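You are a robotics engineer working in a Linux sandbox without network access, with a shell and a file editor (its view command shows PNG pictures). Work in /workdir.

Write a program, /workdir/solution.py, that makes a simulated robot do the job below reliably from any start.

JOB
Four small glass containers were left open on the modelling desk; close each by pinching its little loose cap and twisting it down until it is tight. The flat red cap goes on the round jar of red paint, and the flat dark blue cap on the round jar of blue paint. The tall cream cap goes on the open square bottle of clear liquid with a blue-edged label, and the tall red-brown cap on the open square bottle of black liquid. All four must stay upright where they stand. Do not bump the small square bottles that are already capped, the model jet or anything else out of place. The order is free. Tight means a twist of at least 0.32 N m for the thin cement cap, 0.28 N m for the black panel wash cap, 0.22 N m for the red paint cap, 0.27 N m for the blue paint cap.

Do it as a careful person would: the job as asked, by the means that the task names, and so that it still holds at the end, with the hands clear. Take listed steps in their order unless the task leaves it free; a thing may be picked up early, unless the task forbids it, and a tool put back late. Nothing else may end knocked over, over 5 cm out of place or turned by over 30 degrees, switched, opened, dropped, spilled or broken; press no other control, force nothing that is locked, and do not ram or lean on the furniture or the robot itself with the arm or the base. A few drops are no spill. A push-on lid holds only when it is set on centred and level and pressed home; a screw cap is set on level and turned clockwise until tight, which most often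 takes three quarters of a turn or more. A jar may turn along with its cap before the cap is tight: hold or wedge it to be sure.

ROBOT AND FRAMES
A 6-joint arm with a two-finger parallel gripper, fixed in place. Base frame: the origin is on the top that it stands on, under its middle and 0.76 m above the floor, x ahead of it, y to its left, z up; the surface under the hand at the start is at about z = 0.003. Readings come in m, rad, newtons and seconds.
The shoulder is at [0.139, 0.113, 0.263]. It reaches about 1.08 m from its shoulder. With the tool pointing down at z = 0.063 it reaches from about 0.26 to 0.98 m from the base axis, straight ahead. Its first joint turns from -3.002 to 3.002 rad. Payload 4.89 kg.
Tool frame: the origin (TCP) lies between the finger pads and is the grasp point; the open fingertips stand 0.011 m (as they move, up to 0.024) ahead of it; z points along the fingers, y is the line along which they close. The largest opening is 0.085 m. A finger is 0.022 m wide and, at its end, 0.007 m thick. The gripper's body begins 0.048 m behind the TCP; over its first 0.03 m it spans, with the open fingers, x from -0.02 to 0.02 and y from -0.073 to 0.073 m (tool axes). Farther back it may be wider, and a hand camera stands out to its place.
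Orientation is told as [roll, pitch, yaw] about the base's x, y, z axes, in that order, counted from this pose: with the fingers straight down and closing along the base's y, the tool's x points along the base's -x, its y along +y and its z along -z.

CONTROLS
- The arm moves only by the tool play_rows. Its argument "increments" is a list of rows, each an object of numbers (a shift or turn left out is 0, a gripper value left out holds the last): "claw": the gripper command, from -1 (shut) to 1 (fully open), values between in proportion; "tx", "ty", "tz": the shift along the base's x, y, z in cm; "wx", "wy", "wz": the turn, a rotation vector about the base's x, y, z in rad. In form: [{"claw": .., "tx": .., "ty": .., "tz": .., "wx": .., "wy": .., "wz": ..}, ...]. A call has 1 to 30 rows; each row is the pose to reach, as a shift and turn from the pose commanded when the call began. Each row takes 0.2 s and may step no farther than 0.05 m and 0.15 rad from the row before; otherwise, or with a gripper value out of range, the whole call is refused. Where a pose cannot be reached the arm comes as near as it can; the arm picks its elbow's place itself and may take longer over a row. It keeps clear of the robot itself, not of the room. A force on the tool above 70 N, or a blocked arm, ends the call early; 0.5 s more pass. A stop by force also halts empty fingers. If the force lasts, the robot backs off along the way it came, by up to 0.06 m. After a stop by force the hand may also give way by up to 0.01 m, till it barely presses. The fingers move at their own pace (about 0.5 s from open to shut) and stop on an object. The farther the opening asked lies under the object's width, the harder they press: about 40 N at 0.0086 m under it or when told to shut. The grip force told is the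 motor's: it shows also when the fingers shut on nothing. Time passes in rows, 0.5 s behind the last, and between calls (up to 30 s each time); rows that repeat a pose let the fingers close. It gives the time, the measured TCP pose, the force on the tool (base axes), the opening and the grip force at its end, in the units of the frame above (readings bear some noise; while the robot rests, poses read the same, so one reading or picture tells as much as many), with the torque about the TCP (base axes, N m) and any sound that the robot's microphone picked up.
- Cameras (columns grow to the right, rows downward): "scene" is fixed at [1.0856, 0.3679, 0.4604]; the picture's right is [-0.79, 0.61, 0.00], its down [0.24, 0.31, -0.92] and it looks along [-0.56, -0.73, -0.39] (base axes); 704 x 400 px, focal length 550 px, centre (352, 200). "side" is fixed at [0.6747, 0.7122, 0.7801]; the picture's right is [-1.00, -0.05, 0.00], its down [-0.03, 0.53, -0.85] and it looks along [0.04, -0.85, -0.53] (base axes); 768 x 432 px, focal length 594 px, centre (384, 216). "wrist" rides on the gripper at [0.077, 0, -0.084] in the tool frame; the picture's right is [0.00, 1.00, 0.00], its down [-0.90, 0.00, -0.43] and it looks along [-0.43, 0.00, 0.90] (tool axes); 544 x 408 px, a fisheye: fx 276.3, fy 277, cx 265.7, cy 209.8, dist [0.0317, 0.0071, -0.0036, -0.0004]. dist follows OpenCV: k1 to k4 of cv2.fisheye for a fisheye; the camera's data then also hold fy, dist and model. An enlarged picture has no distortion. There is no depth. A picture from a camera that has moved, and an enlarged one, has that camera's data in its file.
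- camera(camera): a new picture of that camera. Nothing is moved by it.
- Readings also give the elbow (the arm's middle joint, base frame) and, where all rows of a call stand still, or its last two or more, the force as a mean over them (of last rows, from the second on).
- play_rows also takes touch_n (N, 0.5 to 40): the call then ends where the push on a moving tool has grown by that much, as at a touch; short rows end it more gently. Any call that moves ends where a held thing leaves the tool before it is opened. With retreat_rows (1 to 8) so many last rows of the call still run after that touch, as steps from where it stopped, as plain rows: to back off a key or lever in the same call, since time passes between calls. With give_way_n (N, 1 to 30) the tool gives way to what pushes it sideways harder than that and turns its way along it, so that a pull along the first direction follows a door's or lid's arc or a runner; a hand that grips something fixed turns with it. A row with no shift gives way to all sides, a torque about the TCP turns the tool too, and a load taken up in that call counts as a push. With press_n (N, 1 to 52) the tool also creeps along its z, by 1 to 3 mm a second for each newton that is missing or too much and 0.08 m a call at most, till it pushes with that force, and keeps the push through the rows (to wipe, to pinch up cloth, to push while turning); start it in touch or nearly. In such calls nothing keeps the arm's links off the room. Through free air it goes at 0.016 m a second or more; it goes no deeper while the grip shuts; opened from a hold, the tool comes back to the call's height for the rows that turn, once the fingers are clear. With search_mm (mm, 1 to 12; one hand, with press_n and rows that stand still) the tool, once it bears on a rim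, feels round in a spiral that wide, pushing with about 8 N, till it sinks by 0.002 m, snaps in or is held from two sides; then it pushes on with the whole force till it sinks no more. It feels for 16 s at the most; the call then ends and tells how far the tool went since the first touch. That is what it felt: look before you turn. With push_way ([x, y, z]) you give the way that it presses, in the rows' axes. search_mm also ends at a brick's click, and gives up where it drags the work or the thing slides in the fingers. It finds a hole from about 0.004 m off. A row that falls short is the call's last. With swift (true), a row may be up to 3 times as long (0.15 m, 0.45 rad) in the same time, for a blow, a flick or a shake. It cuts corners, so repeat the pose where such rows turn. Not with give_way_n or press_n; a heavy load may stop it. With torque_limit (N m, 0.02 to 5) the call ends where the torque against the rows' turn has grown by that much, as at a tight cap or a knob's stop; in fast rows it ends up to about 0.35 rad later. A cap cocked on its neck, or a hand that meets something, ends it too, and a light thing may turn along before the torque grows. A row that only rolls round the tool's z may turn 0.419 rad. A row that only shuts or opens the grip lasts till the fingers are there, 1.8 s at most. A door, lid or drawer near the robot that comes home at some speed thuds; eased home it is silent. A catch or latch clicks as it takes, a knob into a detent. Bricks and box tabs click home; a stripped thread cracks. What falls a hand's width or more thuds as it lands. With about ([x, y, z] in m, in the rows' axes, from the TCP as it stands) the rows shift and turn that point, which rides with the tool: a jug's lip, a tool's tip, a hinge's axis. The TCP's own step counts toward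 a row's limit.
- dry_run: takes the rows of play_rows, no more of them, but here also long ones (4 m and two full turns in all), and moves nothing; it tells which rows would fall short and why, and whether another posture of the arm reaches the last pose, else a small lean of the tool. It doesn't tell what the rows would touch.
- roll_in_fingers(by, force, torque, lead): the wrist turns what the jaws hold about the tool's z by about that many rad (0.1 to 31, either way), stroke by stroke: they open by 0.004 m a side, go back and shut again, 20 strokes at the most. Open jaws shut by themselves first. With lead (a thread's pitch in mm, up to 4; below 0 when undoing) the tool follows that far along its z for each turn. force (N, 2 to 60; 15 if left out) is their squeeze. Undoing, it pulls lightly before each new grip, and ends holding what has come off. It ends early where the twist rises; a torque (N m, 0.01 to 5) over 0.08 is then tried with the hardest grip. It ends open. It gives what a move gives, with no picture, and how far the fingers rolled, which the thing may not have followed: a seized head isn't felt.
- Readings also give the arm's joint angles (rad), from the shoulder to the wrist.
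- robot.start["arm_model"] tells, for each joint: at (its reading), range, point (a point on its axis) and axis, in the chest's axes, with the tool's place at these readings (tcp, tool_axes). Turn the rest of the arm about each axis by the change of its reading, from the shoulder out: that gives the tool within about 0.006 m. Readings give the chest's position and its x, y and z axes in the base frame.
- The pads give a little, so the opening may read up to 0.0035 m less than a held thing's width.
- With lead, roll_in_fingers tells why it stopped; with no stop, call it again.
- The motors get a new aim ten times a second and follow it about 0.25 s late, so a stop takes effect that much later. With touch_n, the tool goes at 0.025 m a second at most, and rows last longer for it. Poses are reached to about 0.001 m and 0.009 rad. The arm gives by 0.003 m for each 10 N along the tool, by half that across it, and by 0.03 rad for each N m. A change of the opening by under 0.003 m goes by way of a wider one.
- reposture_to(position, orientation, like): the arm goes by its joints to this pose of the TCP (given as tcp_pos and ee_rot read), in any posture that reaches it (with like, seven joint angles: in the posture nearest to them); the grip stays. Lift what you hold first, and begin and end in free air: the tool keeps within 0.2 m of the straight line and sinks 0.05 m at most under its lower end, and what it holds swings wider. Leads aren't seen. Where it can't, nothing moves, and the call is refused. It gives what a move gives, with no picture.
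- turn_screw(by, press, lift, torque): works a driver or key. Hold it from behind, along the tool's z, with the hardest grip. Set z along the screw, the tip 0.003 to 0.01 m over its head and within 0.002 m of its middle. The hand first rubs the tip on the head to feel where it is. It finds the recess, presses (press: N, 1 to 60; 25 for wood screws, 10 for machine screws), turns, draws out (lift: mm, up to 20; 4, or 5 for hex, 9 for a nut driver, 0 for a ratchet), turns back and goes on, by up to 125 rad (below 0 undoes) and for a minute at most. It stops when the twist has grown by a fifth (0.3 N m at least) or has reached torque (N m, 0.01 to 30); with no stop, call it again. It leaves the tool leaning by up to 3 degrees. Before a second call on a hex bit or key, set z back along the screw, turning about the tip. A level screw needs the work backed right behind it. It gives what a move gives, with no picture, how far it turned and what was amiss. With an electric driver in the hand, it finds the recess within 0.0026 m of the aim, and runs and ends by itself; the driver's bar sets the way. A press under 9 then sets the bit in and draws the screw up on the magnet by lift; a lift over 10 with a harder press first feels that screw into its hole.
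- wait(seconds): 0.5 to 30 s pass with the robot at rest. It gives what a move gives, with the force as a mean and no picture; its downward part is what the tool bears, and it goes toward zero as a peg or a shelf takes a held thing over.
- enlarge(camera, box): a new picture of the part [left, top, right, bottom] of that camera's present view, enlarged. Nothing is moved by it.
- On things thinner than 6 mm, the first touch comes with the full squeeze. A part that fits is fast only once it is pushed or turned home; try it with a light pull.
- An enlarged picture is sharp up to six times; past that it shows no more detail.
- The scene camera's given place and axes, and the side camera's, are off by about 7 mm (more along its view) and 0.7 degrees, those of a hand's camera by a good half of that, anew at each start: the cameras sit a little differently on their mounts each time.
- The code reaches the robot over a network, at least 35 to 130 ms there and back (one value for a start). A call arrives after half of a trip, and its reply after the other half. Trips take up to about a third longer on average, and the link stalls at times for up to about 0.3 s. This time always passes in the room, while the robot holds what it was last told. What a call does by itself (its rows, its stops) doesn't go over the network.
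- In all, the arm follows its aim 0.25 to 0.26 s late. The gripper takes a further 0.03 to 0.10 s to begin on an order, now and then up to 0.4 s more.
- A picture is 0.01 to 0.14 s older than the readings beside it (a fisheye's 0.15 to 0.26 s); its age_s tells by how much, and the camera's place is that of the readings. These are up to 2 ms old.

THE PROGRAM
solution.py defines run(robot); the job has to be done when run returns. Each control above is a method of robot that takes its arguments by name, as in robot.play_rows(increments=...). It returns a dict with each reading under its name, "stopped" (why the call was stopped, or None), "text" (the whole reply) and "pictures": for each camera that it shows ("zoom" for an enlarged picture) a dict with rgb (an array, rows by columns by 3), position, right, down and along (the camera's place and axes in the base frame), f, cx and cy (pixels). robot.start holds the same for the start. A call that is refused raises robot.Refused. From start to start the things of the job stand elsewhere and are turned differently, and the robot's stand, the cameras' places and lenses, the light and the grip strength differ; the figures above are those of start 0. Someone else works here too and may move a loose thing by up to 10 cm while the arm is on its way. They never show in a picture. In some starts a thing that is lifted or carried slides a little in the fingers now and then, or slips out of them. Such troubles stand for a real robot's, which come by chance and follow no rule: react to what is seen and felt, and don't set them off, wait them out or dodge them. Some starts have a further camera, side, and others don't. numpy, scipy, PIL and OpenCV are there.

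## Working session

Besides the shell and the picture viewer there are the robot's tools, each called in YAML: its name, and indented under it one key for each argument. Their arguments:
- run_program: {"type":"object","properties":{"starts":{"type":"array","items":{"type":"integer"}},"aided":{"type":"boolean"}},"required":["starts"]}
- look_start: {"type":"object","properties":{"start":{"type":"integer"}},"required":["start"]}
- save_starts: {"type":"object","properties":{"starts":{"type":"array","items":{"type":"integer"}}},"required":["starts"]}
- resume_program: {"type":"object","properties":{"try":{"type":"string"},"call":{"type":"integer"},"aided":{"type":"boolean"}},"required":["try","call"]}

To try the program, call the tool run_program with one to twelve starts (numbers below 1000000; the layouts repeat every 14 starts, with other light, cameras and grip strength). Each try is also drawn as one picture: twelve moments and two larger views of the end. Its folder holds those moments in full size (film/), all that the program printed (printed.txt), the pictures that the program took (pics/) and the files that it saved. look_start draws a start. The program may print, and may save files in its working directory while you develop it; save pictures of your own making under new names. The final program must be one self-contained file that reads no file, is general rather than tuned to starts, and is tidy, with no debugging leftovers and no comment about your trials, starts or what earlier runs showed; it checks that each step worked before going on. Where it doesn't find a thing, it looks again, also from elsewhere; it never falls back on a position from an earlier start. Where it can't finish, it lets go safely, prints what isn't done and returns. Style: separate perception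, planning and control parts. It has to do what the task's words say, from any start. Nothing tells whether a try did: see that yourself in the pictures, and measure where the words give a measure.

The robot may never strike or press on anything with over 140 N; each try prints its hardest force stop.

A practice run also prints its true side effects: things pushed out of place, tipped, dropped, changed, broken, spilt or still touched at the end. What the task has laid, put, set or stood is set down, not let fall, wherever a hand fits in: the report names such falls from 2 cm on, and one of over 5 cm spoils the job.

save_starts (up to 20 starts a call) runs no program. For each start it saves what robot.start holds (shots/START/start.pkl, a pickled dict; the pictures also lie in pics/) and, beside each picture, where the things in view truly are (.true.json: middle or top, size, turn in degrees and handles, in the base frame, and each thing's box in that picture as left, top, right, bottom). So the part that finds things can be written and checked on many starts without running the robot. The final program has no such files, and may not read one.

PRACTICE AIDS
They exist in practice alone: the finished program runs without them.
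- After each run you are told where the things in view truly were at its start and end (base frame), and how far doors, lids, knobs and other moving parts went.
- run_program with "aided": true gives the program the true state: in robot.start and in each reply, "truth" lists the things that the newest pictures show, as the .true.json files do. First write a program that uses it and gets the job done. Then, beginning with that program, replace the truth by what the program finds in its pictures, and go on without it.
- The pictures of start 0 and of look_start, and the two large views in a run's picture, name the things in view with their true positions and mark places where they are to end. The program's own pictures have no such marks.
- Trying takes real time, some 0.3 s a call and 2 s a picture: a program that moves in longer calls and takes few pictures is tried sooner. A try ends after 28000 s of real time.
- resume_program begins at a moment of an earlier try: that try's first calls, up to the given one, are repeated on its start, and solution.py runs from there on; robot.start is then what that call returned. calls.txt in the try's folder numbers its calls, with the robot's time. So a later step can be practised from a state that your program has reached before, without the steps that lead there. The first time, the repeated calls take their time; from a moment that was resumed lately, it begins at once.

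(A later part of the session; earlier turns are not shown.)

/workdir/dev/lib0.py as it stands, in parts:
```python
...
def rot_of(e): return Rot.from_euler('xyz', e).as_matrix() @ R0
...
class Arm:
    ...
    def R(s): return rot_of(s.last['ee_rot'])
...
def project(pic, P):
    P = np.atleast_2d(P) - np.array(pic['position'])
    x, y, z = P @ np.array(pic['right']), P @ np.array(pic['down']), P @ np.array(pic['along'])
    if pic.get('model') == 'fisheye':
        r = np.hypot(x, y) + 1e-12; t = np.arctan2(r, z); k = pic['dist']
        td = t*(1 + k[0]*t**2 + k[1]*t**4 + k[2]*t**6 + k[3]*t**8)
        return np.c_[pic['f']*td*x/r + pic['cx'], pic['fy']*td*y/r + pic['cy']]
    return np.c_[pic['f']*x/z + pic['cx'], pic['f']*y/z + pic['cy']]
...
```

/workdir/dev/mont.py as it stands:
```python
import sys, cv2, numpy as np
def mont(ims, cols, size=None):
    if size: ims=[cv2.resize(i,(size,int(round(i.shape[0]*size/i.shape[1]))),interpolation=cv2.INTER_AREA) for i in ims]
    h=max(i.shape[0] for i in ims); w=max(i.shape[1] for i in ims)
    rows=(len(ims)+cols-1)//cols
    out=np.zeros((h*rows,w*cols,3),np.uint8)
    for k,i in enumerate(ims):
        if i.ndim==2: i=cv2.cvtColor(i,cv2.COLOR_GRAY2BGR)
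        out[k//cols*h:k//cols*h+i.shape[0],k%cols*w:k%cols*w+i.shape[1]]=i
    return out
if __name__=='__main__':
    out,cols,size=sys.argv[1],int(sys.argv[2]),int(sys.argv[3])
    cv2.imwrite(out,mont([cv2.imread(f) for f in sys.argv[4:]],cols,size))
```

View /workdir/tmp/a.png

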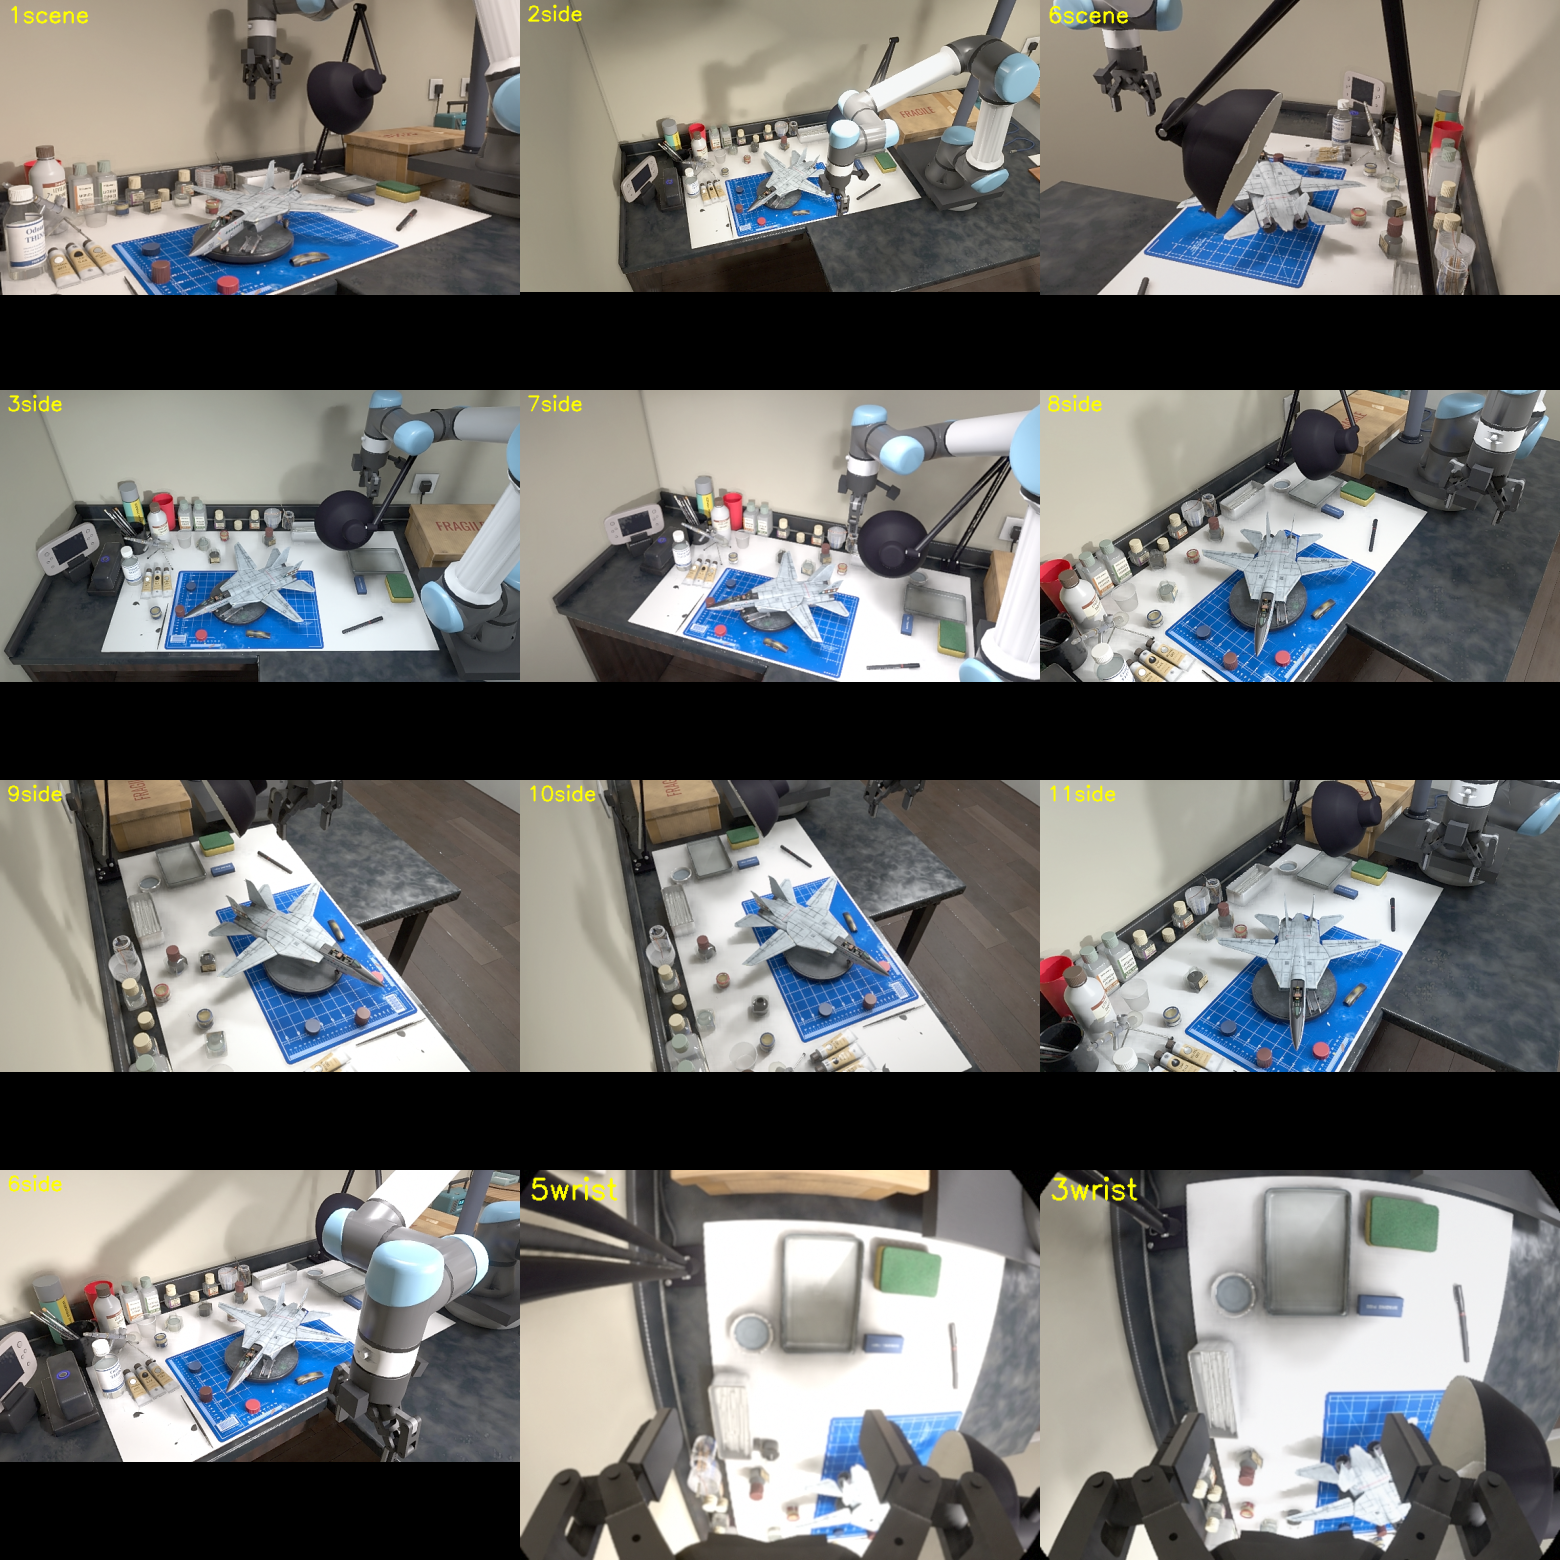

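```bash
cd /workdir; cat > dev/lampfit.py <<'EOF'
import pickle,cv2,numpy as np,sys
sys.path.insert(0,'dev')
from lib0 import project
from mont import mont
from scipy.optimize import least_squares, minimize
S={i:pickle.load(open(f'shots/{i}/start.pkl','rb')) for i in range(14)}
def tri(obs):
    f=lambda P: np.concatenate([project(S[i]['pictures'][c],P)[0]-np.array(u) for i,c,u in obs])
    r=least_squares(f,[0.25,-0.4,0.3]); return r.x.round(3), np.abs(r.fun).max().round(1)
print('elbow',tri([(1,'scene',(483,11)),(2,'side',(552,59))]))
print('base',tri([(1,'scene',(430,227)),(8,'side',(347,111)),(9,'side',(160,140)),(5,'wrist',(178,99)),(3,'wrist',(131,63))]))
pics=[(i,c,S[i]['pictures'][c]) for i in range(13) if i!=4 for c in ('scene','side','wrist')]
def dark(p,s):
    g=p['rgb'].max(2).astype(np.float32); return cv2.GaussianBlur(np.clip((70-g)/30,0,1),(0,0),s)
def balls(x):
    base,elb,piv=x[0:3],x[3:6],x[6:9]
    back,rim=x[9:12],x[12:15]; R=x[15]
    B=[(base+(elb-base)*t,0.012) for t in np.linspace(0,1,30)]+[(elb+(piv-elb)*t,0.011) for t in np.linspace(0,1,30)]
    return B
def shade_pts(x):
    back,rim=x[9:12],x[12:15]; R=x[15]; ax=rim-back; L=np.linalg.norm(ax); ax=ax/L
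    e1=np.cross(ax,[0,0,1]); e1/=np.linalg.norm(e1); e2=np.cross(ax,e1); a=np.linspace(0,2*np.pi,24,endpoint=False)
    ring=np.outer(np.cos(a),e1)+np.outer(np.sin(a),e2)
    return [back+ax*L*t+ring*r for t,r in ((0,0.024),(x[16],0.03),(x[17],x[18]),(1,R))]
def render(p,x,sc=1):
    m=np.zeros(p['rgb'].shape[:2],np.uint8)
    def vis(P): return ((P-p['position'])@p['along']>0.05).all()
    for c,r in balls(x):
        if vis(c[None]):
            u=project(p,c)[0]; d=np.linalg.norm(c-p['position'])
            if np.abs(u).max()<3000: cv2.circle(m,(int(u[0]*16),int(u[1]*16)),int(16*r*p['f']/d),255,-1,cv2.LINE_AA,4)
    rings=shade_pts(x)
    for a,b in zip(rings[:-1],rings[1:]):
        P=np.r_[a,b]
        if vis(P): cv2.fillConvexPoly(m,cv2.convexHull((project(p,P)*16).astype(np.int32)),255,cv2.LINE_AA,4)
    return m
use=[(i,c,p,dark(p,1)*2-1) for i,c,p in pics if c=='scene' and i not in (3,5,0,12) or (i,c) in ((3,'side'),(7,'side'),(0,'side'),(3,'scene'),(12,'side'),(1,'side'))]
def cost(x): return -sum(float((render(p,x)*d).sum())/255*np.linalg.norm(p['position']-[.35,-.3,.3])**2 for i,c,p,d in use)
x0=np.array([0.2,-0.55,0.04, 0.2,-0.47,0.56, 0.352,-0.162,0.306, 0.395,-0.14,0.30, 0.40,-0.25,0.26,0.085,0.3,0.6,0.068])
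x0[0:3]=tri([(1,'scene',(430,227)),(8,'side',(347,111)),(9,'side',(160,140)),(5,'wrist',(178,99)),(3,'wrist',(131,63))])[0]; x0[3:6]=tri([(1,'scene',(483,11)),(2,'side',(552,59))])[0]
rng=np.random.default_rng(0); x=x0.copy(); c=cost(x); sc=np.ones(19)*0.006; sc[16:18]=0.04; sc[0:3]=0.002; sc[6:9]=0.002
for it in range(3000):
    y=x+rng.normal(size=19)*sc*(rng.random(19)<0.2)*(1 if it<1500 else 0.4); cy=cost(y)
    if cy<c: x,c=y,cy
print(x.round(3),c)
ims=[]
for i,cn,p in pics:
    if (i,cn) in [(1,'scene'),(6,'scene'),(2,'side'),(12,'side'),(7,'side'),(10,'scene')]:
        im=p['rgb'][:,:,::-1].copy(); cs,_=cv2.findContours((render(p,x)>127).astype(np.uint8),cv2.RETR_LIST,cv2.CHAIN_APPROX_NONE); cv2.drawContours(im,cs,-1,(0,255,0),1); ims.append(im)
cv2.imwrite('tmp/a.png',mont(ims,3,500))
EOF
time python3 dev/lampfit.py
```

```text
elbow (array([ 0.163, -0.413,  0.495]), np.float64(1.0))
base (array([ 0.199, -0.527,  0.002]), np.float64(5.0))
[ 0.192 -0.538 -0.005  0.169 -0.392  0.499  0.345 -0.162  0.299  0.397
 -0.136  0.3    0.394 -0.242  0.26   0.088  0.207  0.706  0.075] -106060.94326518568
real	1m29.050s
user	1m26.314s
sys	0m0.220s
```

View /workdir/tmp/a.png

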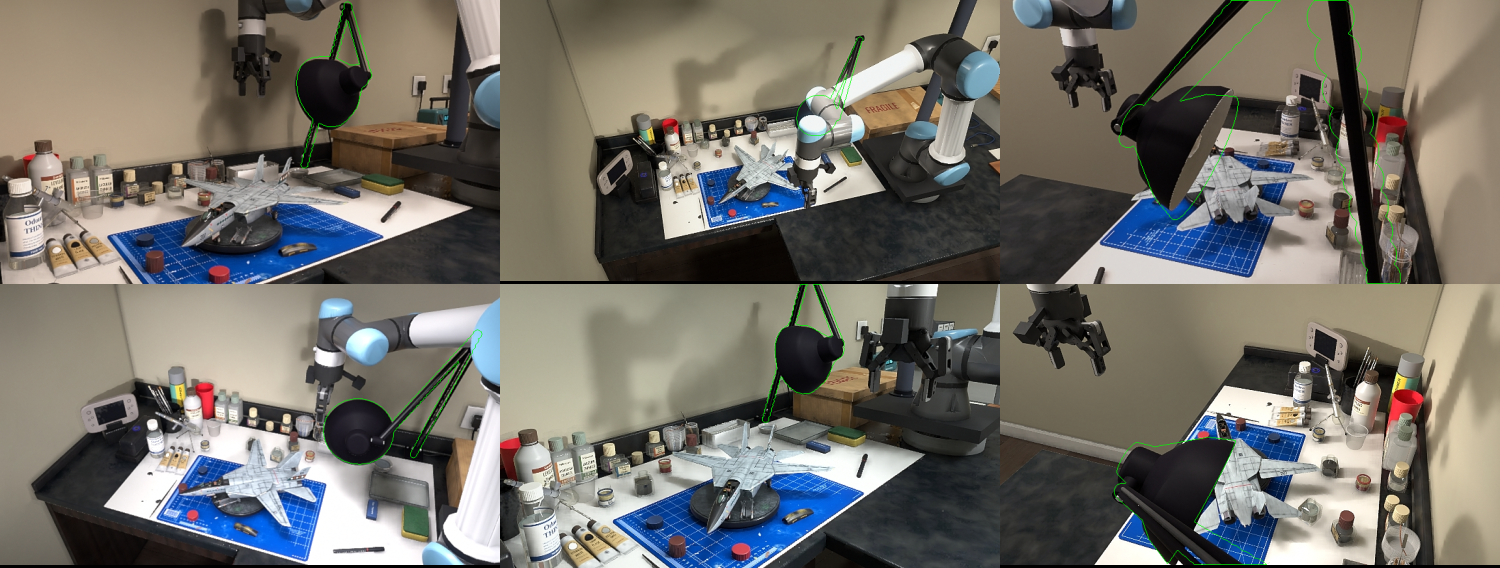

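```bash
cd /workdir
cat > dev/handcheck.py <<'EOF'
import pickle,cv2,numpy as np,sys
sys.path.insert(0,'dev')
from lib0 import *
from mont import mont
L=pickle.load(open('runs/003_start2/log.pkl','rb'))
ims=[]
for tag,rep in L:
    if tag=='hand':
        p=rep['pictures']['zoom']; pose=rep['_pose']; R=rot_of(pose['ee_rot']); t=np.array(pose['tcp_pos'])
        # rectify onto the tool plane facing the camera, 0.4 mm per px
        view=R.T@(np.array(p['position'])-t); ax=0 if abs(view[0])<abs(view[1]) else 1
        u,z=np.meshgrid(np.arange(-0.11,0.11,0.0004),np.arange(-0.17,0.04,0.0004))
        P=np.zeros((u.size,3)); P[:,ax]=u.ravel(); P[:,2]=z.ravel()
        q=project(p,P@R.T+t).reshape(u.shape+(2,)).astype(np.float32)
        im=cv2.remap(p['rgb'][:,:,::-1],q[...,0],q[...,1],cv2.INTER_CUBIC); im=(255*(im/255.)**0.6).astype(np.uint8)
        for v in np.arange(-0.10,0.11,0.02):
            x=int((v+0.11)/0.0004); cv2.line(im,(x,0),(x,6),(0,255,255)); cv2.putText(im,'%d'%round(v*1000),(x-10,18),0,0.4,(0,255,255))
        for v in np.arange(-0.16,0.04,0.02):
            y=int((v+0.17)/0.0004); cv2.line(im,(0,y),(6,y),(0,255,255)); cv2.putText(im,'%d'%round(v*1000),(8,y+4),0,0.4,(0,255,255))
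        if ax==1:
            w=pose['width']; y=w/2+0.0075-0.0132; z=np.sqrt(0.0575**2-y*y); th=0.699-np.arctan2(y,z)
            f=np.array([0.0132+y,-0.0775+z]); pts=[(0.0132,-0.0775),f,f+[-0.0075,0.007],f+[-0.0075,0.0445],f+[0,0.0445],f+[0.018,-0.0065],(0.0306+0.0315*np.cos(th)+0.0041*np.sin(th),-0.0835+0.0315*np.sin(th)-0.0041*np.cos(th)),(0.0306,-0.0835)]
            for s in (1,-1):
                for a,b in pts: cv2.circle(im,(int((s*a+0.11)/0.0004),int((b+0.17)/0.0004)),3,(0,255,0),-1)
        ims.append(im); print(view.round(3),pose['width'])
cv2.imwrite('tmp/a.png',mont(ims[:3],3))
EOF
python3 dev/handcheck.py
```

```text
[-0.611 -0.053 -0.267] 0.0852
[-0.611 -0.059 -0.27 ] 0.0299
[-0.059  0.611 -0.269] 0.0299
[ 0.612  0.053 -0.269] 0.0452
```

View /workdir/tmp/a.png

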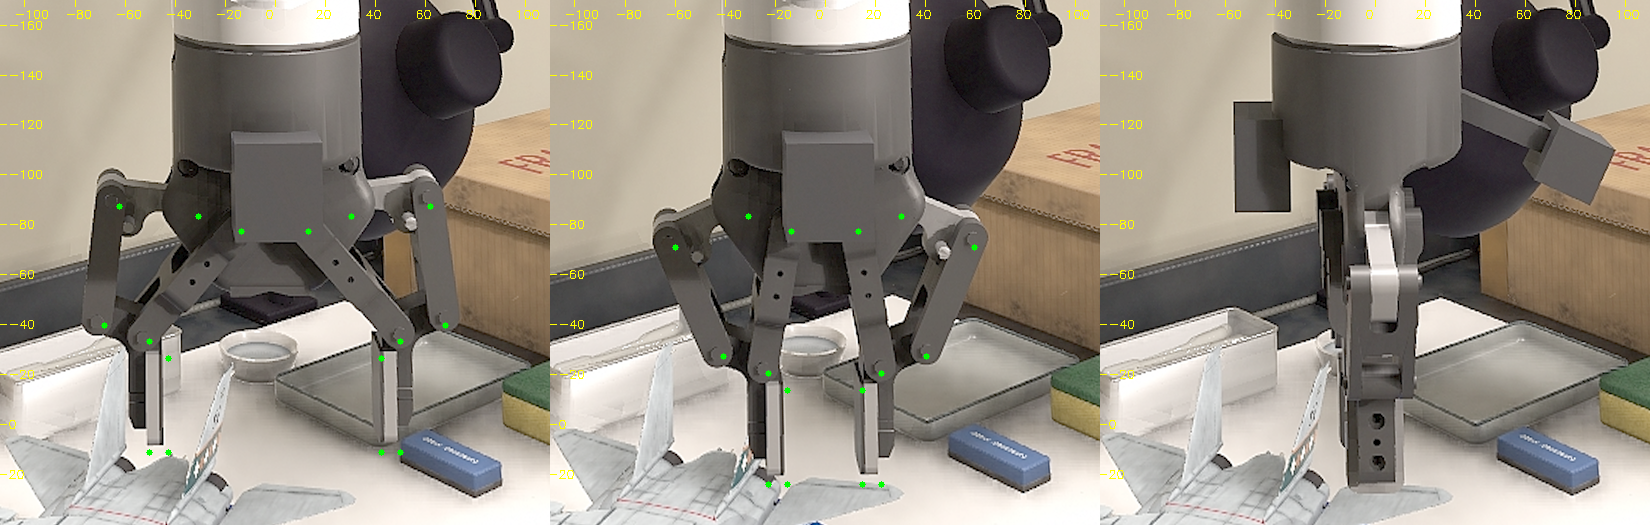

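```bash
mkdir -p /workdir/parts; cd /workdir; cat > parts/p1_geometry.py <<'EOF'
# ======================================================================================
# Geometry: rotations, cameras, and the shapes of the arm and the hand
# ======================================================================================

UP = np.array([0.0, 0.0, 1.0])
FINGERS_DOWN = np.diag([-1.0, 1.0, -1.0])
FULL_OPENING = 0.085


def unit(v):
    v = np.asarray(v, float)
    return v / np.maximum(np.linalg.norm(v, axis=-1, keepdims=True), 1e-12)


def wrap(angle):
    return (angle + np.pi) % (2 * np.pi) - np.pi


def turn(vector):
    return Rotation.from_rotvec(vector).as_matrix()


def turn_between(a, b):
    """The rotation vector that takes the axes a to the axes b."""
    return Rotation.from_matrix(b @ a.T).as_rotvec()


def heading(angle):
    return np.array([np.cos(angle), np.sin(angle), 0.0])


def tool_axes(yaw, lean=(0.0, 0.0, 0.0)):
    """Fingers down and the camera looking along yaw, then leant by a rotation vector."""
    return turn(lean) @ turn(UP * yaw) @ FINGERS_DOWN


def at_height(point, z):
    return np.array([point[0], point[1], z])


def circle(centre, radius, count, axis=UP):
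    """Points of a circle and their outward directions."""
    first = unit(np.cross(axis, UP if abs(axis[2]) < 0.9 else [0.0, -1.0, 0.0]))
    angles = np.linspace(0, 2 * np.pi, count, endpoint=False)
    outward = np.outer(np.cos(angles), first) + np.outer(np.sin(angles), np.cross(axis, first))
    return centre + radius * outward, outward


class View:
    """A picture with the pose and the lens of its camera."""

    def __init__(self, picture, tool=None):
        self.rgb = np.ascontiguousarray(picture["rgb"])
        self.given_position = np.array(picture["position"], float)
        axes = np.array([picture["right"], picture["down"], picture["along"]], float).T
        self.given_axes = Rotation.from_matrix(axes).as_matrix()
        self.position, self.axes = self.given_position, self.given_axes
        self.focal = np.array([picture["f"], picture.get("fy", picture["f"])], float)
        self.centre = np.array([picture["cx"], picture["cy"]], float) - PIXEL_ORIGIN
        self.dist = np.array(picture["dist"], float) if picture.get("model") == "fisheye" else None
        self.size = np.array(self.rgb.shape[1::-1])
        self.tool = tool

    def remount(self, correction):
        """Applies a shift and a turn, in the camera's own axes, to its given pose."""
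        self.position = self.given_position + self.given_axes @ correction[:3]
        self.axes = self.given_axes @ turn(correction[3:6])
        return self

    def _bend(self, angle):
        k, square = self.dist, angle * angle
        return 1 + square * (k[0] + square * (k[1] + square * (k[2] + square * k[3])))

    def project(self, points):
        local = (np.asarray(points) - self.position) @ self.axes
        across, depth = local[..., :2], local[..., 2:]
        if self.dist is None:
            plane = across / np.maximum(depth, 1e-4)
        else:
            radius = np.hypot(across[..., :1], across[..., 1:]) + 1e-9
            angle = np.minimum(np.arctan2(radius, depth), 1.5)
            plane = across / radius * angle * self._bend(angle)
        return plane * self.focal + self.centre

    def local_rays(self, pixels):
        plane = (np.asarray(pixels, float) - self.centre) / self.focal
        if self.dist is None:
            return unit(np.concatenate([plane, np.ones_like(plane[..., :1])], -1))
        radius = np.hypot(plane[..., :1], plane[..., 1:]) + 1e-9
        angle = radius
        for _ in range(6):
            angle = radius / self._bend(angle)
        return np.concatenate([plane / radius * np.sin(angle), np.cos(angle)], -1)

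    def rays(self, pixels):
        return self.local_rays(pixels) @ self.axes.T

    def on_level(self, pixels, z):
        rays = self.rays(pixels)
        return self.position + rays * (z - self.position[2]) / np.minimum(rays[..., 2:], -0.02)

    def inside(self, pixels, border=0):
        return ((pixels >= border) & (pixels <= self.size - 1 - border)).all(-1)


def sample(image, pixels):
    """Bilinear values of an image at an array of pixels."""
    pixels = np.asarray(pixels, np.float32)
    flat = pixels.reshape(-1, 2)
    padded = np.resize(flat, (-(-len(flat) // 256), 256, 2))
    values = cv2.remap(image, padded, None, cv2.INTER_LINEAR, borderMode=cv2.BORDER_REPLICATE)
    return values.reshape((-1,) + image.shape[2:])[:len(flat)].reshape(pixels.shape[:-1] + image.shape[2:])


def knuckle(opening):
    """Tool y and z of the pivot that carries a finger."""
    swing = opening / 2 - 0.0057
    return 0.0132 + swing, np.sqrt(0.0575 ** 2 - swing ** 2) - 0.0775


def tip_ahead(opening):
    """How far the fingertips stand ahead of the TCP."""
    return knuckle(opening)[1] + 0.0445


def hand_boxes(opening):
    """The hand as boxes (x from, x to, |y| from, |y| to, z of the front) that reach back to the wrist."""
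    y, z = knuckle(opening)
    pad = opening / 2
    elbow_y = 0.060 + 0.09 * opening
    links = [(y + 0.024 + share * (elbow_y - y - 0.018), z - 0.001 - 0.040 * max(share - 0.25, 0))
             for share in (0.0, 0.25, 0.5, 0.75, 1.0)]
    return np.array([(-0.011, 0.011, pad, pad + 0.0075, z + 0.0445),
                     (-0.011, 0.011, pad, pad + 0.0140, z + 0.0390),
                     (-0.020, 0.020, pad, y + 0.0080, z + 0.0080),
                     (-0.020, 0.020, 0.0, y + 0.0080, -0.048),
                     (-0.020, 0.020, 0.0, 0.045, -0.060),
                     (-0.038, 0.038, 0.0, 0.038, -0.088),
                     (-0.056, 0.0, 0.0, 0.020, -0.074),
                     (0.060, 0.102, 0.0, 0.018, -0.076)]
                    + [(-0.015, 0.015, pad, outer, front) for outer, front in links])


def hand_clearance(points, position, axes, opening):
    """The least distance from the hand to any of the points (0 if one lies within it)."""
    if not len(points):
        return np.inf
    x, y, z = ((points - position) @ axes).T[:, :, None]
    boxes = hand_boxes(opening).T
    dx = np.maximum(np.maximum(boxes[0] - x, x - boxes[1]), 0)
    dy = np.maximum(np.maximum(boxes[2] - abs(y), abs(y) - boxes[3]), 0)
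    dz = np.maximum(z - boxes[4], 0)
    return float(np.sqrt((dx * dx + dy * dy + dz * dz).min()))


HAND_BALLS = np.array([(0, 0, -0.125, 0.040), (0, 0, -0.090, 0.042), (-0.042, 0, -0.098, 0.030),
                       (0.082, 0, -0.097, 0.024), (0.052, 0, -0.115, 0.016), (0, 0, 0.008, 0.026)]
                      + [(0, side * y, z, radius) for side in (-1, 1) for y, z, radius in
                         ((0.056, -0.080, 0.020), (0.052, -0.045, 0.026), (0.020, -0.030, 0.028),
                          (0.045, -0.005, 0.020))])


class Linkage:
    """Closed-form kinematics of the arm with its elbow up, sized from the arm's own model."""

    def __init__(self, start):
        model = start["arm_model"]
        chest, chest_axes = np.array(start["chest position"]), np.array(start["chest axes"]).T
        base, shoulder, _, elbow, wrist1, wrist2, wrist3 = np.array(model["point"]) @ chest_axes.T + chest
        left = chest_axes @ model["axis"][1]
        self.base = base
        self.offsets = [(point - base) @ left for point in (shoulder, elbow, wrist2)]
        self.upper_arm = np.linalg.norm(np.cross(elbow - shoulder, left))
        self.forearm = np.linalg.norm(wrist1 - elbow)
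        self.wrist = np.linalg.norm(wrist3 - wrist2)
        self.hand = np.linalg.norm(chest_axes @ model["tcp"] + chest - wrist3)
        self.roll_limit = min(abs(end) for end in model["range"][6]) - 0.15

    def joints(self, position, axes):
        """Points and axes of the six joints, and the slack left in the arm's reach."""
        along = axes[:, 2]
        wrist3 = position - self.hand * along
        out = wrist3 - self.base
        swing = np.arctan2(out[1], out[0]) - np.arcsin(min(self.offsets[2] / np.hypot(*out[:2]), 1.0))
        left = heading(swing + np.pi / 2)
        link = unit(np.cross(along, left))
        wrist2 = wrist3 - self.wrist * link
        wrist1 = wrist2 - (self.offsets[2] - self.offsets[1]) * left
        root = self.base + self.offsets[1] * left
        span = np.linalg.norm(wrist1 - root)
        ahead = (wrist1 - root) / span
        part = (self.upper_arm ** 2 - self.forearm ** 2 + span ** 2) / (2 * span)
        elbow = root + part * ahead + np.sqrt(max(self.upper_arm ** 2 - part ** 2, 0)) * np.cross(ahead, left)
        points = np.array([self.base, self.base + self.offsets[0] * left, elbow, wrist1, wrist2, wrist3])
        slack = min(self.upper_arm + self.forearm - span, span - 0.15)
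        return points, np.array([UP, left, left, left, link, along]), slack

    def roll(self, position, axes):
        """The angle of the last joint."""
        left = self.joints(position, axes)[1][1]
        return np.arctan2(np.cross(left, axes[:, 1]) @ axes[:, 2], left @ axes[:, 1])

    def rolled(self, position, axes, roll):
        """The axes turned about their own z so that the last joint stands at roll."""
        return axes @ turn(UP * (roll - self.roll(position, axes)))

    def balls(self, position, axes):
        """Balls (x, y, z, radius) that cover the arm, and the slack left in its reach."""
        (_, shoulder, elbow, wrist1, wrist2, wrist3), joint_axes, slack = self.joints(position, axes)
        left, link, along = joint_axes[3:]
        outer_elbow = elbow + (self.offsets[0] - self.offsets[1]) * left
        tubes = ((shoulder, outer_elbow, 0.058, 8), (outer_elbow, elbow, 0.060, 3), (elbow, wrist1, 0.042, 14),
                 (wrist1 - 0.018 * left, wrist2, 0.043, 5), (wrist2 - 0.020 * link, wrist3, 0.043, 4),
                 (wrist3 - 0.020 * along, wrist3 + 0.085 * along, 0.043, 4))
        return np.vstack([np.c_[np.linspace(a, b, n), np.full(n, radius)] for a, b, radius, n in tubes]), slack

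    def jacobian(self, position, axes):
        points, joint_axes, _ = self.joints(position, axes)
        return np.vstack([np.cross(joint_axes, position - points).T, joint_axes.T])


EOF
cat > parts/p0_head.py <<'EOF'
"""Puts the four loose caps on their containers and twists them tight."""

import itertools
from dataclasses import dataclass

import cv2
import numpy as np
from scipy import ndimage
from scipy.optimize import least_squares
from scipy.spatial import cKDTree
from scipy.spatial.transform import Rotation

PIXEL_ORIGIN = 0.5

EOF
cat > dev/load.py <<'EOF'
import glob,pickle,sys,json,os
sys.path.insert(0,'/workdir/dev')
for _f in sorted(glob.glob('/workdir/parts/p*.py')): exec(compile(open(_f).read(),_f,'exec'))
from mont import mont
def start_of(i): return pickle.load(open(f'/workdir/shots/{i}/start.pkl','rb'))
def truth(i):
    T={}
    for f in glob.glob(f'/workdir/shots/{i}/pics/*.true.json'):
        for t in json.load(open(f))['things']: T[t['name']]=t
    return T
def desk(i,P):
    P=np.array(P,float)
    if i%14==4: return P+[0.05,0,0]
    if i%14==13: return (P-[0.6,-0.43,0])@turn(UP*np.pi/4).T+[0.7283,0.1202,0]
    return P
def axes_of(e): return Rotation.from_euler('xyz',e).as_matrix()@FINGERS_DOWN
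EOF
cat > dev/t1.py <<'EOF'
exec(open('/workdir/dev/load.py').read())
def lamp(i):
    foot,elb,piv,back,rim=desk(i,[(0.197,-0.53,0),(0.166,-0.41,0.50),(0.348,-0.162,0.303),(0.396,-0.138,0.30),(0.395,-0.24,0.26)])
    B=[np.c_[np.linspace(foot,elb,40),np.full(40,0.016)],np.c_[np.linspace(elb,piv,30),np.full(30,0.013)]]
    ax=unit(rim-back)
    for t,r in ((0,0.024),(0.2,0.03),(0.35,0.048),(0.5,0.062),(0.7,0.075),(0.85,0.082),(1,0.087)):
        B.append(np.c_[circle(back+(rim-back)*t,r,30,ax)[0],np.full(30,0.002)])
    return np.vstack(B)
def cl(L,B,p,A):
    b,s=L.balls(p,A); h=np.c_[HAND_BALLS[:,:3]@A.T+p,HAND_BALLS[:,3]]
    f=lambda b:(np.linalg.norm(b[:,None,:3]-B[None,:,:3],axis=2)-b[:,None,3]-B[None,:,3]).min(1)
    return round(f(b).min(),3),int(f(b).argmin()),round(f(h).min(),3),round(s,3),round((b[:,1]-b[:,3]).min(),3)
for i in range(14):
    s=start_of(i); L=Linkage(s); p=np.array(s['tcp_pos']); A=axes_of(s['ee_rot']); B=lamp(i)
    print(i,'elbow err',np.abs(L.joints(p,A)[0][2]-s['elbow']).max().round(4),'roll',round(L.roll(p,A)-s['joint angles'][-1],3),'start',*cl(L,B,p,A))
    T=truth(i)
    for n in ['red paint jar','blue paint jar','thin cement','black panel wash']:
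        c=np.array(T[n]['centre']); r=[cl(L,B,at_height(c,z),FINGERS_DOWN) for z in (0.06,0.15,0.2)]
        if min(x[0] for x in r)<0.06 or r[2][3]<0.015: print('     ',n,c[:2],*[tuple(map(float,x)) for x in r])
s=start_of(0); L=Linkage(s); B=lamp(0)
for z in (0.03,0.1,0.2): print('cream',*cl(L,B,np.array([0.711,-0.52,z]),FINGERS_DOWN))
for z in (0.1,0.2,0.25):
  print(z)
  for y in (-0.45,-0.35,-0.25,-0.15,-0.05,0.05): print(y,[int(1000*min(cl(L,B,np.array([x,y,z]),tool_axes(np.pi/2))[k] for k in (0,2))) for x in np.arange(0.45,0.91,0.05)])
EOF
python3 dev/t1.py
```

```text
0 elbow err 0.0124 roll -0.0 start 0.039 25 0.038 0.228 -0.242
      red paint jar [ 0.694 -0.382] (-0.006, 17.0, 0.19, 0.227, -0.44) (0.025, 20.0, 0.165, 0.23, -0.44) (0.05, 21.0, 0.162, 0.225, -0.44)
      blue paint jar [ 0.89 -0.33] (-0.0, 14.0, 0.326, 0.073, -0.427) (0.043, 14.0, 0.312, 0.075, -0.427) (0.066, 15.0, 0.313, 0.071, -0.427)
      thin cement [ 0.811 -0.384] (-0.001, 15.0, 0.277, 0.123, -0.46) (0.041, 17.0, 0.26, 0.125, -0.46) (0.068, 17.0, 0.259, 0.121, -0.46)
      black panel wash [ 0.828 -0.458] (-0.012, 13.0, 0.331, 0.072, -0.523) (0.032, 14.0, 0.315, 0.074, -0.523) (0.046, 10.0, 0.314, 0.07, -0.523)
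1 elbow err 0.0172 roll 0.0 start -0.021 21 0.11 0.32 -0.497
      red paint jar [ 0.66  -0.354] (-0.02, 18.0, 0.151, 0.271, -0.411) (0.006, 21.0, 0.122, 0.274, -0.411) (0.029, 22.0, 0.118, 0.269, -0.411)
      blue paint jar [ 0.834 -0.456] (-0.014, 13.0, 0.334, 0.068, -0.522) (0.03, 14.0, 0.318, 0.07, -0.522) (0.045, 10.0, 0.317, 0.066, -0.522)
      thin cement [ 0.698 -0.439] (0.017, 16.0, 0.234, 0.193, -0.486) (0.047, 18.0, 0.211, 0.195, -0.486) (0.07, 19.0, 0.207, 0.191, -0.486)
      black panel wash [ 0.772 -0.445] (0.008, 15.0, 0.283, 0.127, -0.504) (0.047, 16.0, 0.264, 0.129, -0.504) (0.072, 17.0, 0.262, 0.125, -0.504)
2 elbow err 0.0139 roll 0.001 start 0.161 25 0.285 0.301 -0.048
      red paint jar [ 0.782 -0.384] (-0.002, 16.0, 0.254, 0.149, -0.456) (0.04, 18.0, 0.235, 0.151, -0.456) (0.067, 18.0, 0.234, 0.147, -0.456)
      blue paint jar [ 0.89 -0.33] (-0.0, 14.0, 0.326, 0.073, -0.427) (0.043, 14.0, 0.312, 0.075, -0.427) (0.066, 15.0, 0.313, 0.071, -0.427)
      thin cement [ 0.831 -0.459] (-0.013, 13.0, 0.334, 0.069, -0.524) (0.031, 14.0, 0.318, 0.071, -0.524) (0.045, 10.0, 0.317, 0.067, -0.524)
      black panel wash [ 0.735 -0.45 ] (0.016, 15.0, 0.263, 0.156, -0.502) (0.05, 17.0, 0.242, 0.158, -0.502) (0.075, 18.0, 0.239, 0.154, -0.502)
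3 elbow err 0.0218 roll 0.001 start -0.007 31 0.008 0.168 -0.39
      red paint jar [ 0.758 -0.451] (0.011, 15.0, 0.278, 0.136, -0.507) (0.05, 17.0, 0.258, 0.138, -0.507) (0.073, 17.0, 0.256, 0.134, -0.507)
      blue paint jar [ 0.939 -0.112] (0.043, 10.0, 0.379, 0.08, -0.256) (0.084, 10.0, 0.37, 0.082, -0.256) (0.103, 10.0, 0.372, 0.078, -0.256)
      thin cement [ 0.828 -0.405] (-0.005, 15.0, 0.301, 0.098, -0.48) (0.04, 16.0, 0.285, 0.1, -0.48) (0.065, 16.0, 0.284, 0.096, -0.48)
      black panel wash [ 0.785 -0.346] (-0.006, 17.0, 0.238, 0.164, -0.426) (0.037, 18.0, 0.219, 0.166, -0.426) (0.064, 19.0, 0.219, 0.162, -0.426)
4 elbow err 0.0149 roll 0.001 start 0.147 25 0.226 0.241 -0.051
      red paint jar [ 0.767 -0.444] (0.002, 10.0, 0.248, 0.132, -0.502) (0.038, 14.0, 0.226, 0.134, -0.502) (0.053, 14.0, 0.223, 0.13, -0.502)
      blue paint jar [ 0.838 -0.427] (-0.02, 14.0, 0.283, 0.079, -0.499) (0.018, 10.0, 0.264, 0.081, -0.499) (0.036, 10.0, 0.263, 0.077, -0.499)
      thin cement [ 0.818 -0.352] (-0.025, 16.0, 0.226, 0.131, -0.436) (0.02, 18.0, 0.207, 0.133, -0.436) (0.05, 18.0, 0.206, 0.129, -0.436)
      black panel wash [ 0.677 -0.354] (-0.017, 18.0, 0.135, 0.257, -0.415) (-0.016, 30.0, 0.102, 0.259, -0.415) (0.008, 30.0, 0.097, 0.255, -0.415)
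5 elbow err 0.0138 roll -0.001 start -0.029 31 -0.005 0.184 -0.442
      red paint jar [ 0.733 -0.351] (-0.014, 18.0, 0.198, 0.208, -0.422) (0.024, 20.0, 0.176, 0.211, -0.422) (0.051, 20.0, 0.175, 0.206, -0.422)
      blue paint jar [ 0.89 -0.33] (-0.0, 14.0, 0.326, 0.073, -0.427) (0.043, 14.0, 0.312, 0.075, -0.427) (0.066, 15.0, 0.313, 0.071, -0.427)
      thin cement [ 0.83  -0.393] (-0.005, 15.0, 0.297, 0.102, -0.47) (0.04, 16.0, 0.28, 0.104, -0.47) (0.066, 16.0, 0.28, 0.1, -0.47)
      black panel wash [ 0.523 -0.403] (-0.024, 17.0, 0.133, 0.312, -0.446) (-0.02, 19.0, 0.096, 0.309, -0.446) (-0.037, 30.0, 0.084, 0.314, -0.446)
6 elbow err 0.0179 roll 0.001 start 0.198 18 0.405 0.242 -0.022
      red paint jar [ 0.668 -0.357] (-0.02, 18.0, 0.158, 0.263, -0.415) (0.009, 20.0, 0.129, 0.266, -0.415) (0.033, 22.0, 0.126, 0.261, -0.415)
      blue paint jar [ 0.883 -0.356] (-0.008, 14.0, 0.328, 0.069, -0.447) (0.038, 15.0, 0.313, 0.071, -0.447) (0.061, 15.0, 0.313, 0.068, -0.447)
      thin cement [ 0.826 -0.404] (-0.005, 15.0, 0.299, 0.1, -0.479) (0.04, 16.0, 0.282, 0.102, -0.479) (0.065, 16.0, 0.282, 0.099, -0.479)
      black panel wash [ 0.723 -0.425] (0.009, 16.0, 0.238, 0.18, -0.48) (0.044, 18.0, 0.216, 0.182, -0.48) (0.068, 19.0, 0.213, 0.178, -0.48)
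7 elbow err 0.0158 roll -0.001 start -0.013 25 -0.001 0.253 -0.339
      red paint jar [ 0.533 -0.39 ] (-0.021, 17.0, 0.127, 0.311, -0.433) (-0.016, 19.0, 0.088, 0.307, -0.433) (-0.031, 30.0, 0.078, 0.313, -0.433)
      blue paint jar [ 0.89 -0.33] (-0.0, 14.0, 0.326, 0.073, -0.427) (0.043, 14.0, 0.312, 0.075, -0.427) (0.066, 15.0, 0.313, 0.071, -0.427)
      thin cement [ 0.638 -0.358] (-0.018, 18.0, 0.143, 0.289, -0.41) (-0.002, 30.0, 0.111, 0.291, -0.41) (0.018, 28.0, 0.107, 0.286, -0.41)
      black panel wash [ 0.734 -0.383] (-0.005, 17.0, 0.217, 0.192, -0.448) (0.033, 19.0, 0.195, 0.194, -0.448) (0.059, 19.0, 0.194, 0.19, -0.448)
8 elbow err 0.038 roll -0.001 start 0.145 25 0.216 0.126 -0.055
      red paint jar [ 0.701 -0.411] (0.005, 17.0, 0.215, 0.206, -0.464) (0.038, 19.0, 0.191, 0.208, -0.464) (0.062, 20.0, 0.188, 0.204, -0.464)
      blue paint jar [ 0.89 -0.33] (-0.0, 14.0, 0.326, 0.073, -0.427) (0.043, 14.0, 0.312, 0.075, -0.427) (0.066, 15.0, 0.313, 0.071, -0.427)
      thin cement [ 0.823 -0.369] (-0.001, 16.0, 0.28, 0.119, -0.45) (0.042, 17.0, 0.263, 0.121, -0.45) (0.069, 17.0, 0.263, 0.117, -0.45)
      black panel wash [ 0.767 -0.473] (0.012, 14.0, 0.299, 0.116, -0.526) (0.048, 10.0, 0.28, 0.118, -0.526) (0.064, 10.0, 0.278, 0.114, -0.526)
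9 elbow err 0.0221 roll 0.0 start 0.04 25 0.075 0.253 -0.228
      red paint jar [ 0.664 -0.475] (0.032, 13.0, 0.249, 0.199, -0.518) (0.05, 15.0, 0.224, 0.201, -0.518) (0.064, 15.0, 0.219, 0.197, -0.518)
      blue paint jar [ 0.756 -0.41 ] (0.002, 16.0, 0.249, 0.159, -0.473) (0.042, 18.0, 0.229, 0.161, -0.473) (0.067, 18.0, 0.228, 0.157, -0.473)
      thin cement [ 0.817 -0.407] (-0.004, 15.0, 0.294, 0.107, -0.48) (0.041, 16.0, 0.276, 0.109, -0.48) (0.067, 16.0, 0.275, 0.105, -0.48)
      black panel wash [ 0.622 -0.363] (-0.013, 18.0, 0.14, 0.299, -0.411) (-0.014, 30.0, 0.108, 0.302, -0.411) (0.009, 28.0, 0.102, 0.297, -0.411)
10 elbow err 0.033 roll 0.0 start 0.084 25 0.172 0.198 -0.091
      red paint jar [ 0.698 -0.412] (0.005, 17.0, 0.214, 0.208, -0.465) (0.037, 19.0, 0.19, 0.21, -0.465) (0.062, 20.0, 0.186, 0.206, -0.465)
      blue paint jar [ 0.874 -0.366] (-0.007, 14.0, 0.323, 0.074, -0.454) (0.037, 15.0, 0.309, 0.076, -0.454) (0.061, 15.0, 0.308, 0.072, -0.454)
      thin cement [ 0.78  -0.475] (0.008, 14.0, 0.309, 0.104, -0.53) (0.043, 10.0, 0.291, 0.106, -0.53) (0.058, 10.0, 0.289, 0.102, -0.53)
      black panel wash [ 0.792 -0.352] (-0.004, 17.0, 0.246, 0.155, -0.432) (0.039, 18.0, 0.228, 0.157, -0.432) (0.067, 19.0, 0.227, 0.153, -0.432)
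11 elbow err 0.0493 roll 0.0 start 0.098 25 0.096 0.088 -0.105
      red paint jar [ 0.615 -0.368] (-0.01, 18.0, 0.141, 0.303, -0.413) (-0.018, 30.0, 0.109, 0.305, -0.413) (0.005, 30.0, 0.103, 0.3, -0.413)
      blue paint jar [ 0.89 -0.33] (-0.0, 14.0, 0.326, 0.073, -0.427) (0.043, 14.0, 0.312, 0.075, -0.427) (0.066, 15.0, 0.313, 0.071, -0.427)
      thin cement [ 0.659 -0.44 ] (0.02, 17.0, 0.217, 0.224, -0.483) (0.047, 19.0, 0.192, 0.227, -0.483) (0.065, 30.0, 0.187, 0.222, -0.483)
      black panel wash [ 0.792 -0.356] (-0.003, 16.0, 0.248, 0.153, -0.435) (0.039, 18.0, 0.23, 0.155, -0.435) (0.067, 19.0, 0.229, 0.151, -0.435)
12 elbow err 0.0117 roll 0.0 start 0.131 25 0.245 0.287 -0.073
      red paint jar [ 0.748 -0.455] (0.013, 15.0, 0.275, 0.142, -0.508) (0.051, 17.0, 0.254, 0.144, -0.508) (0.075, 17.0, 0.252, 0.14, -0.508)
      blue paint jar [ 0.89 -0.33] (-0.0, 14.0, 0.326, 0.073, -0.427) (0.043, 14.0, 0.312, 0.075, -0.427) (0.066, 15.0, 0.313, 0.071, -0.427)
      thin cement [ 0.628 -0.357] (-0.016, 18.0, 0.137, 0.297, -0.407) (-0.01, 30.0, 0.105, 0.3, -0.407) (0.011, 28.0, 0.1, 0.295, -0.407)
      black panel wash [ 0.774 -0.375] (-0.002, 16.0, 0.243, 0.16, -0.448) (0.038, 18.0, 0.223, 0.163, -0.448) (0.065, 19.0, 0.222, 0.158, -0.448)
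13 elbow err 0.1627 roll -0.292 start 0.169 36 0.143 0.109 -0.053
      red paint jar [0.658 0.091] (-0.018, 16.0, 0.107, 0.303, -0.086) (-0.013, 18.0, 0.074, 0.299, -0.086) (-0.035, 30.0, 0.058, 0.305, -0.086)
      blue paint jar [0.863 0.396] (-0.006, 13.0, 0.339, 0.07, 0.069) (0.038, 14.0, 0.326, 0.072, 0.063) (0.061, 14.0, 0.328, 0.069, 0.06)
      thin cement [0.842 0.203] (0.029, 10.0, 0.245, 0.159, -0.021) (0.059, 10.0, 0.224, 0.161, -0.023) (0.077, 10.0, 0.223, 0.157, -0.025)
      black panel wash [0.8   0.261] (0.01, 16.0, 0.22, 0.182, 0.007) (0.044, 18.0, 0.2, 0.184, 0.001) (0.069, 19.0, 0.2, 0.18, -0.002)
cream 0.001 10 0.316 0.13 -0.563
cream 0.022 10 0.295 0.136 -0.563
cream 0.06 10 0.282 0.131 -0.563
0.1
-0.45 [-39, -33, -5, 19, 35, 32, 28, 18, -2, -48]
-0.35 [-25, -47, -19, -39, -13, -8, 4, 16, 20, 5]
-0.25 [-34, -39, -34, -37, -35, -33, -3, 24, 40, 42]
-0.15 [-24, -16, -44, -35, -41, -14, 19, 47, 65, 73]
-0.05 [29, 14, -18, -27, -8, 25, 55, 79, 94, 98]
0.05 [80, 46, 26, 32, 52, 74, 95, 115, 127, 129]
0.2
-0.45 [-45, -14, 10, 34, 62, 74, 74, 63, 40, -32]
-0.35 [-40, -39, -36, -12, 21, 39, 56, 68, 71, 52]
-0.25 [-40, -45, -40, -39, -19, 15, 48, 72, 87, 86]
-0.15 [-24, -30, -25, -37, -18, 17, 59, 90, 107, 113]
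-0.05 [5, 8, -13, -19, 16, 50, 91, 118, 133, 135]
0.05 [72, 47, 35, 36, 59, 98, 127, 148, 160, 161]
0.25
-0.45 [-30, 1, 30, 56, 77, 92, 97, 76, 49, -30]
-0.35 [-44, -10, 10, 24, 49, 72, 87, 97, 96, 69]
-0.25 [-31, -32, -4, 7, 20, 48, 80, 102, 113, 108]
-0.15 [-22, -4, 10, 10, 22, 50, 86, 117, 132, 134]
-0.05 [24, 39, 31, 28, 50, 78, 114, 143, 156, 155]
0.05 [94, 74, 60, 63, 84, 118, 150, 169, 180, 178]
```

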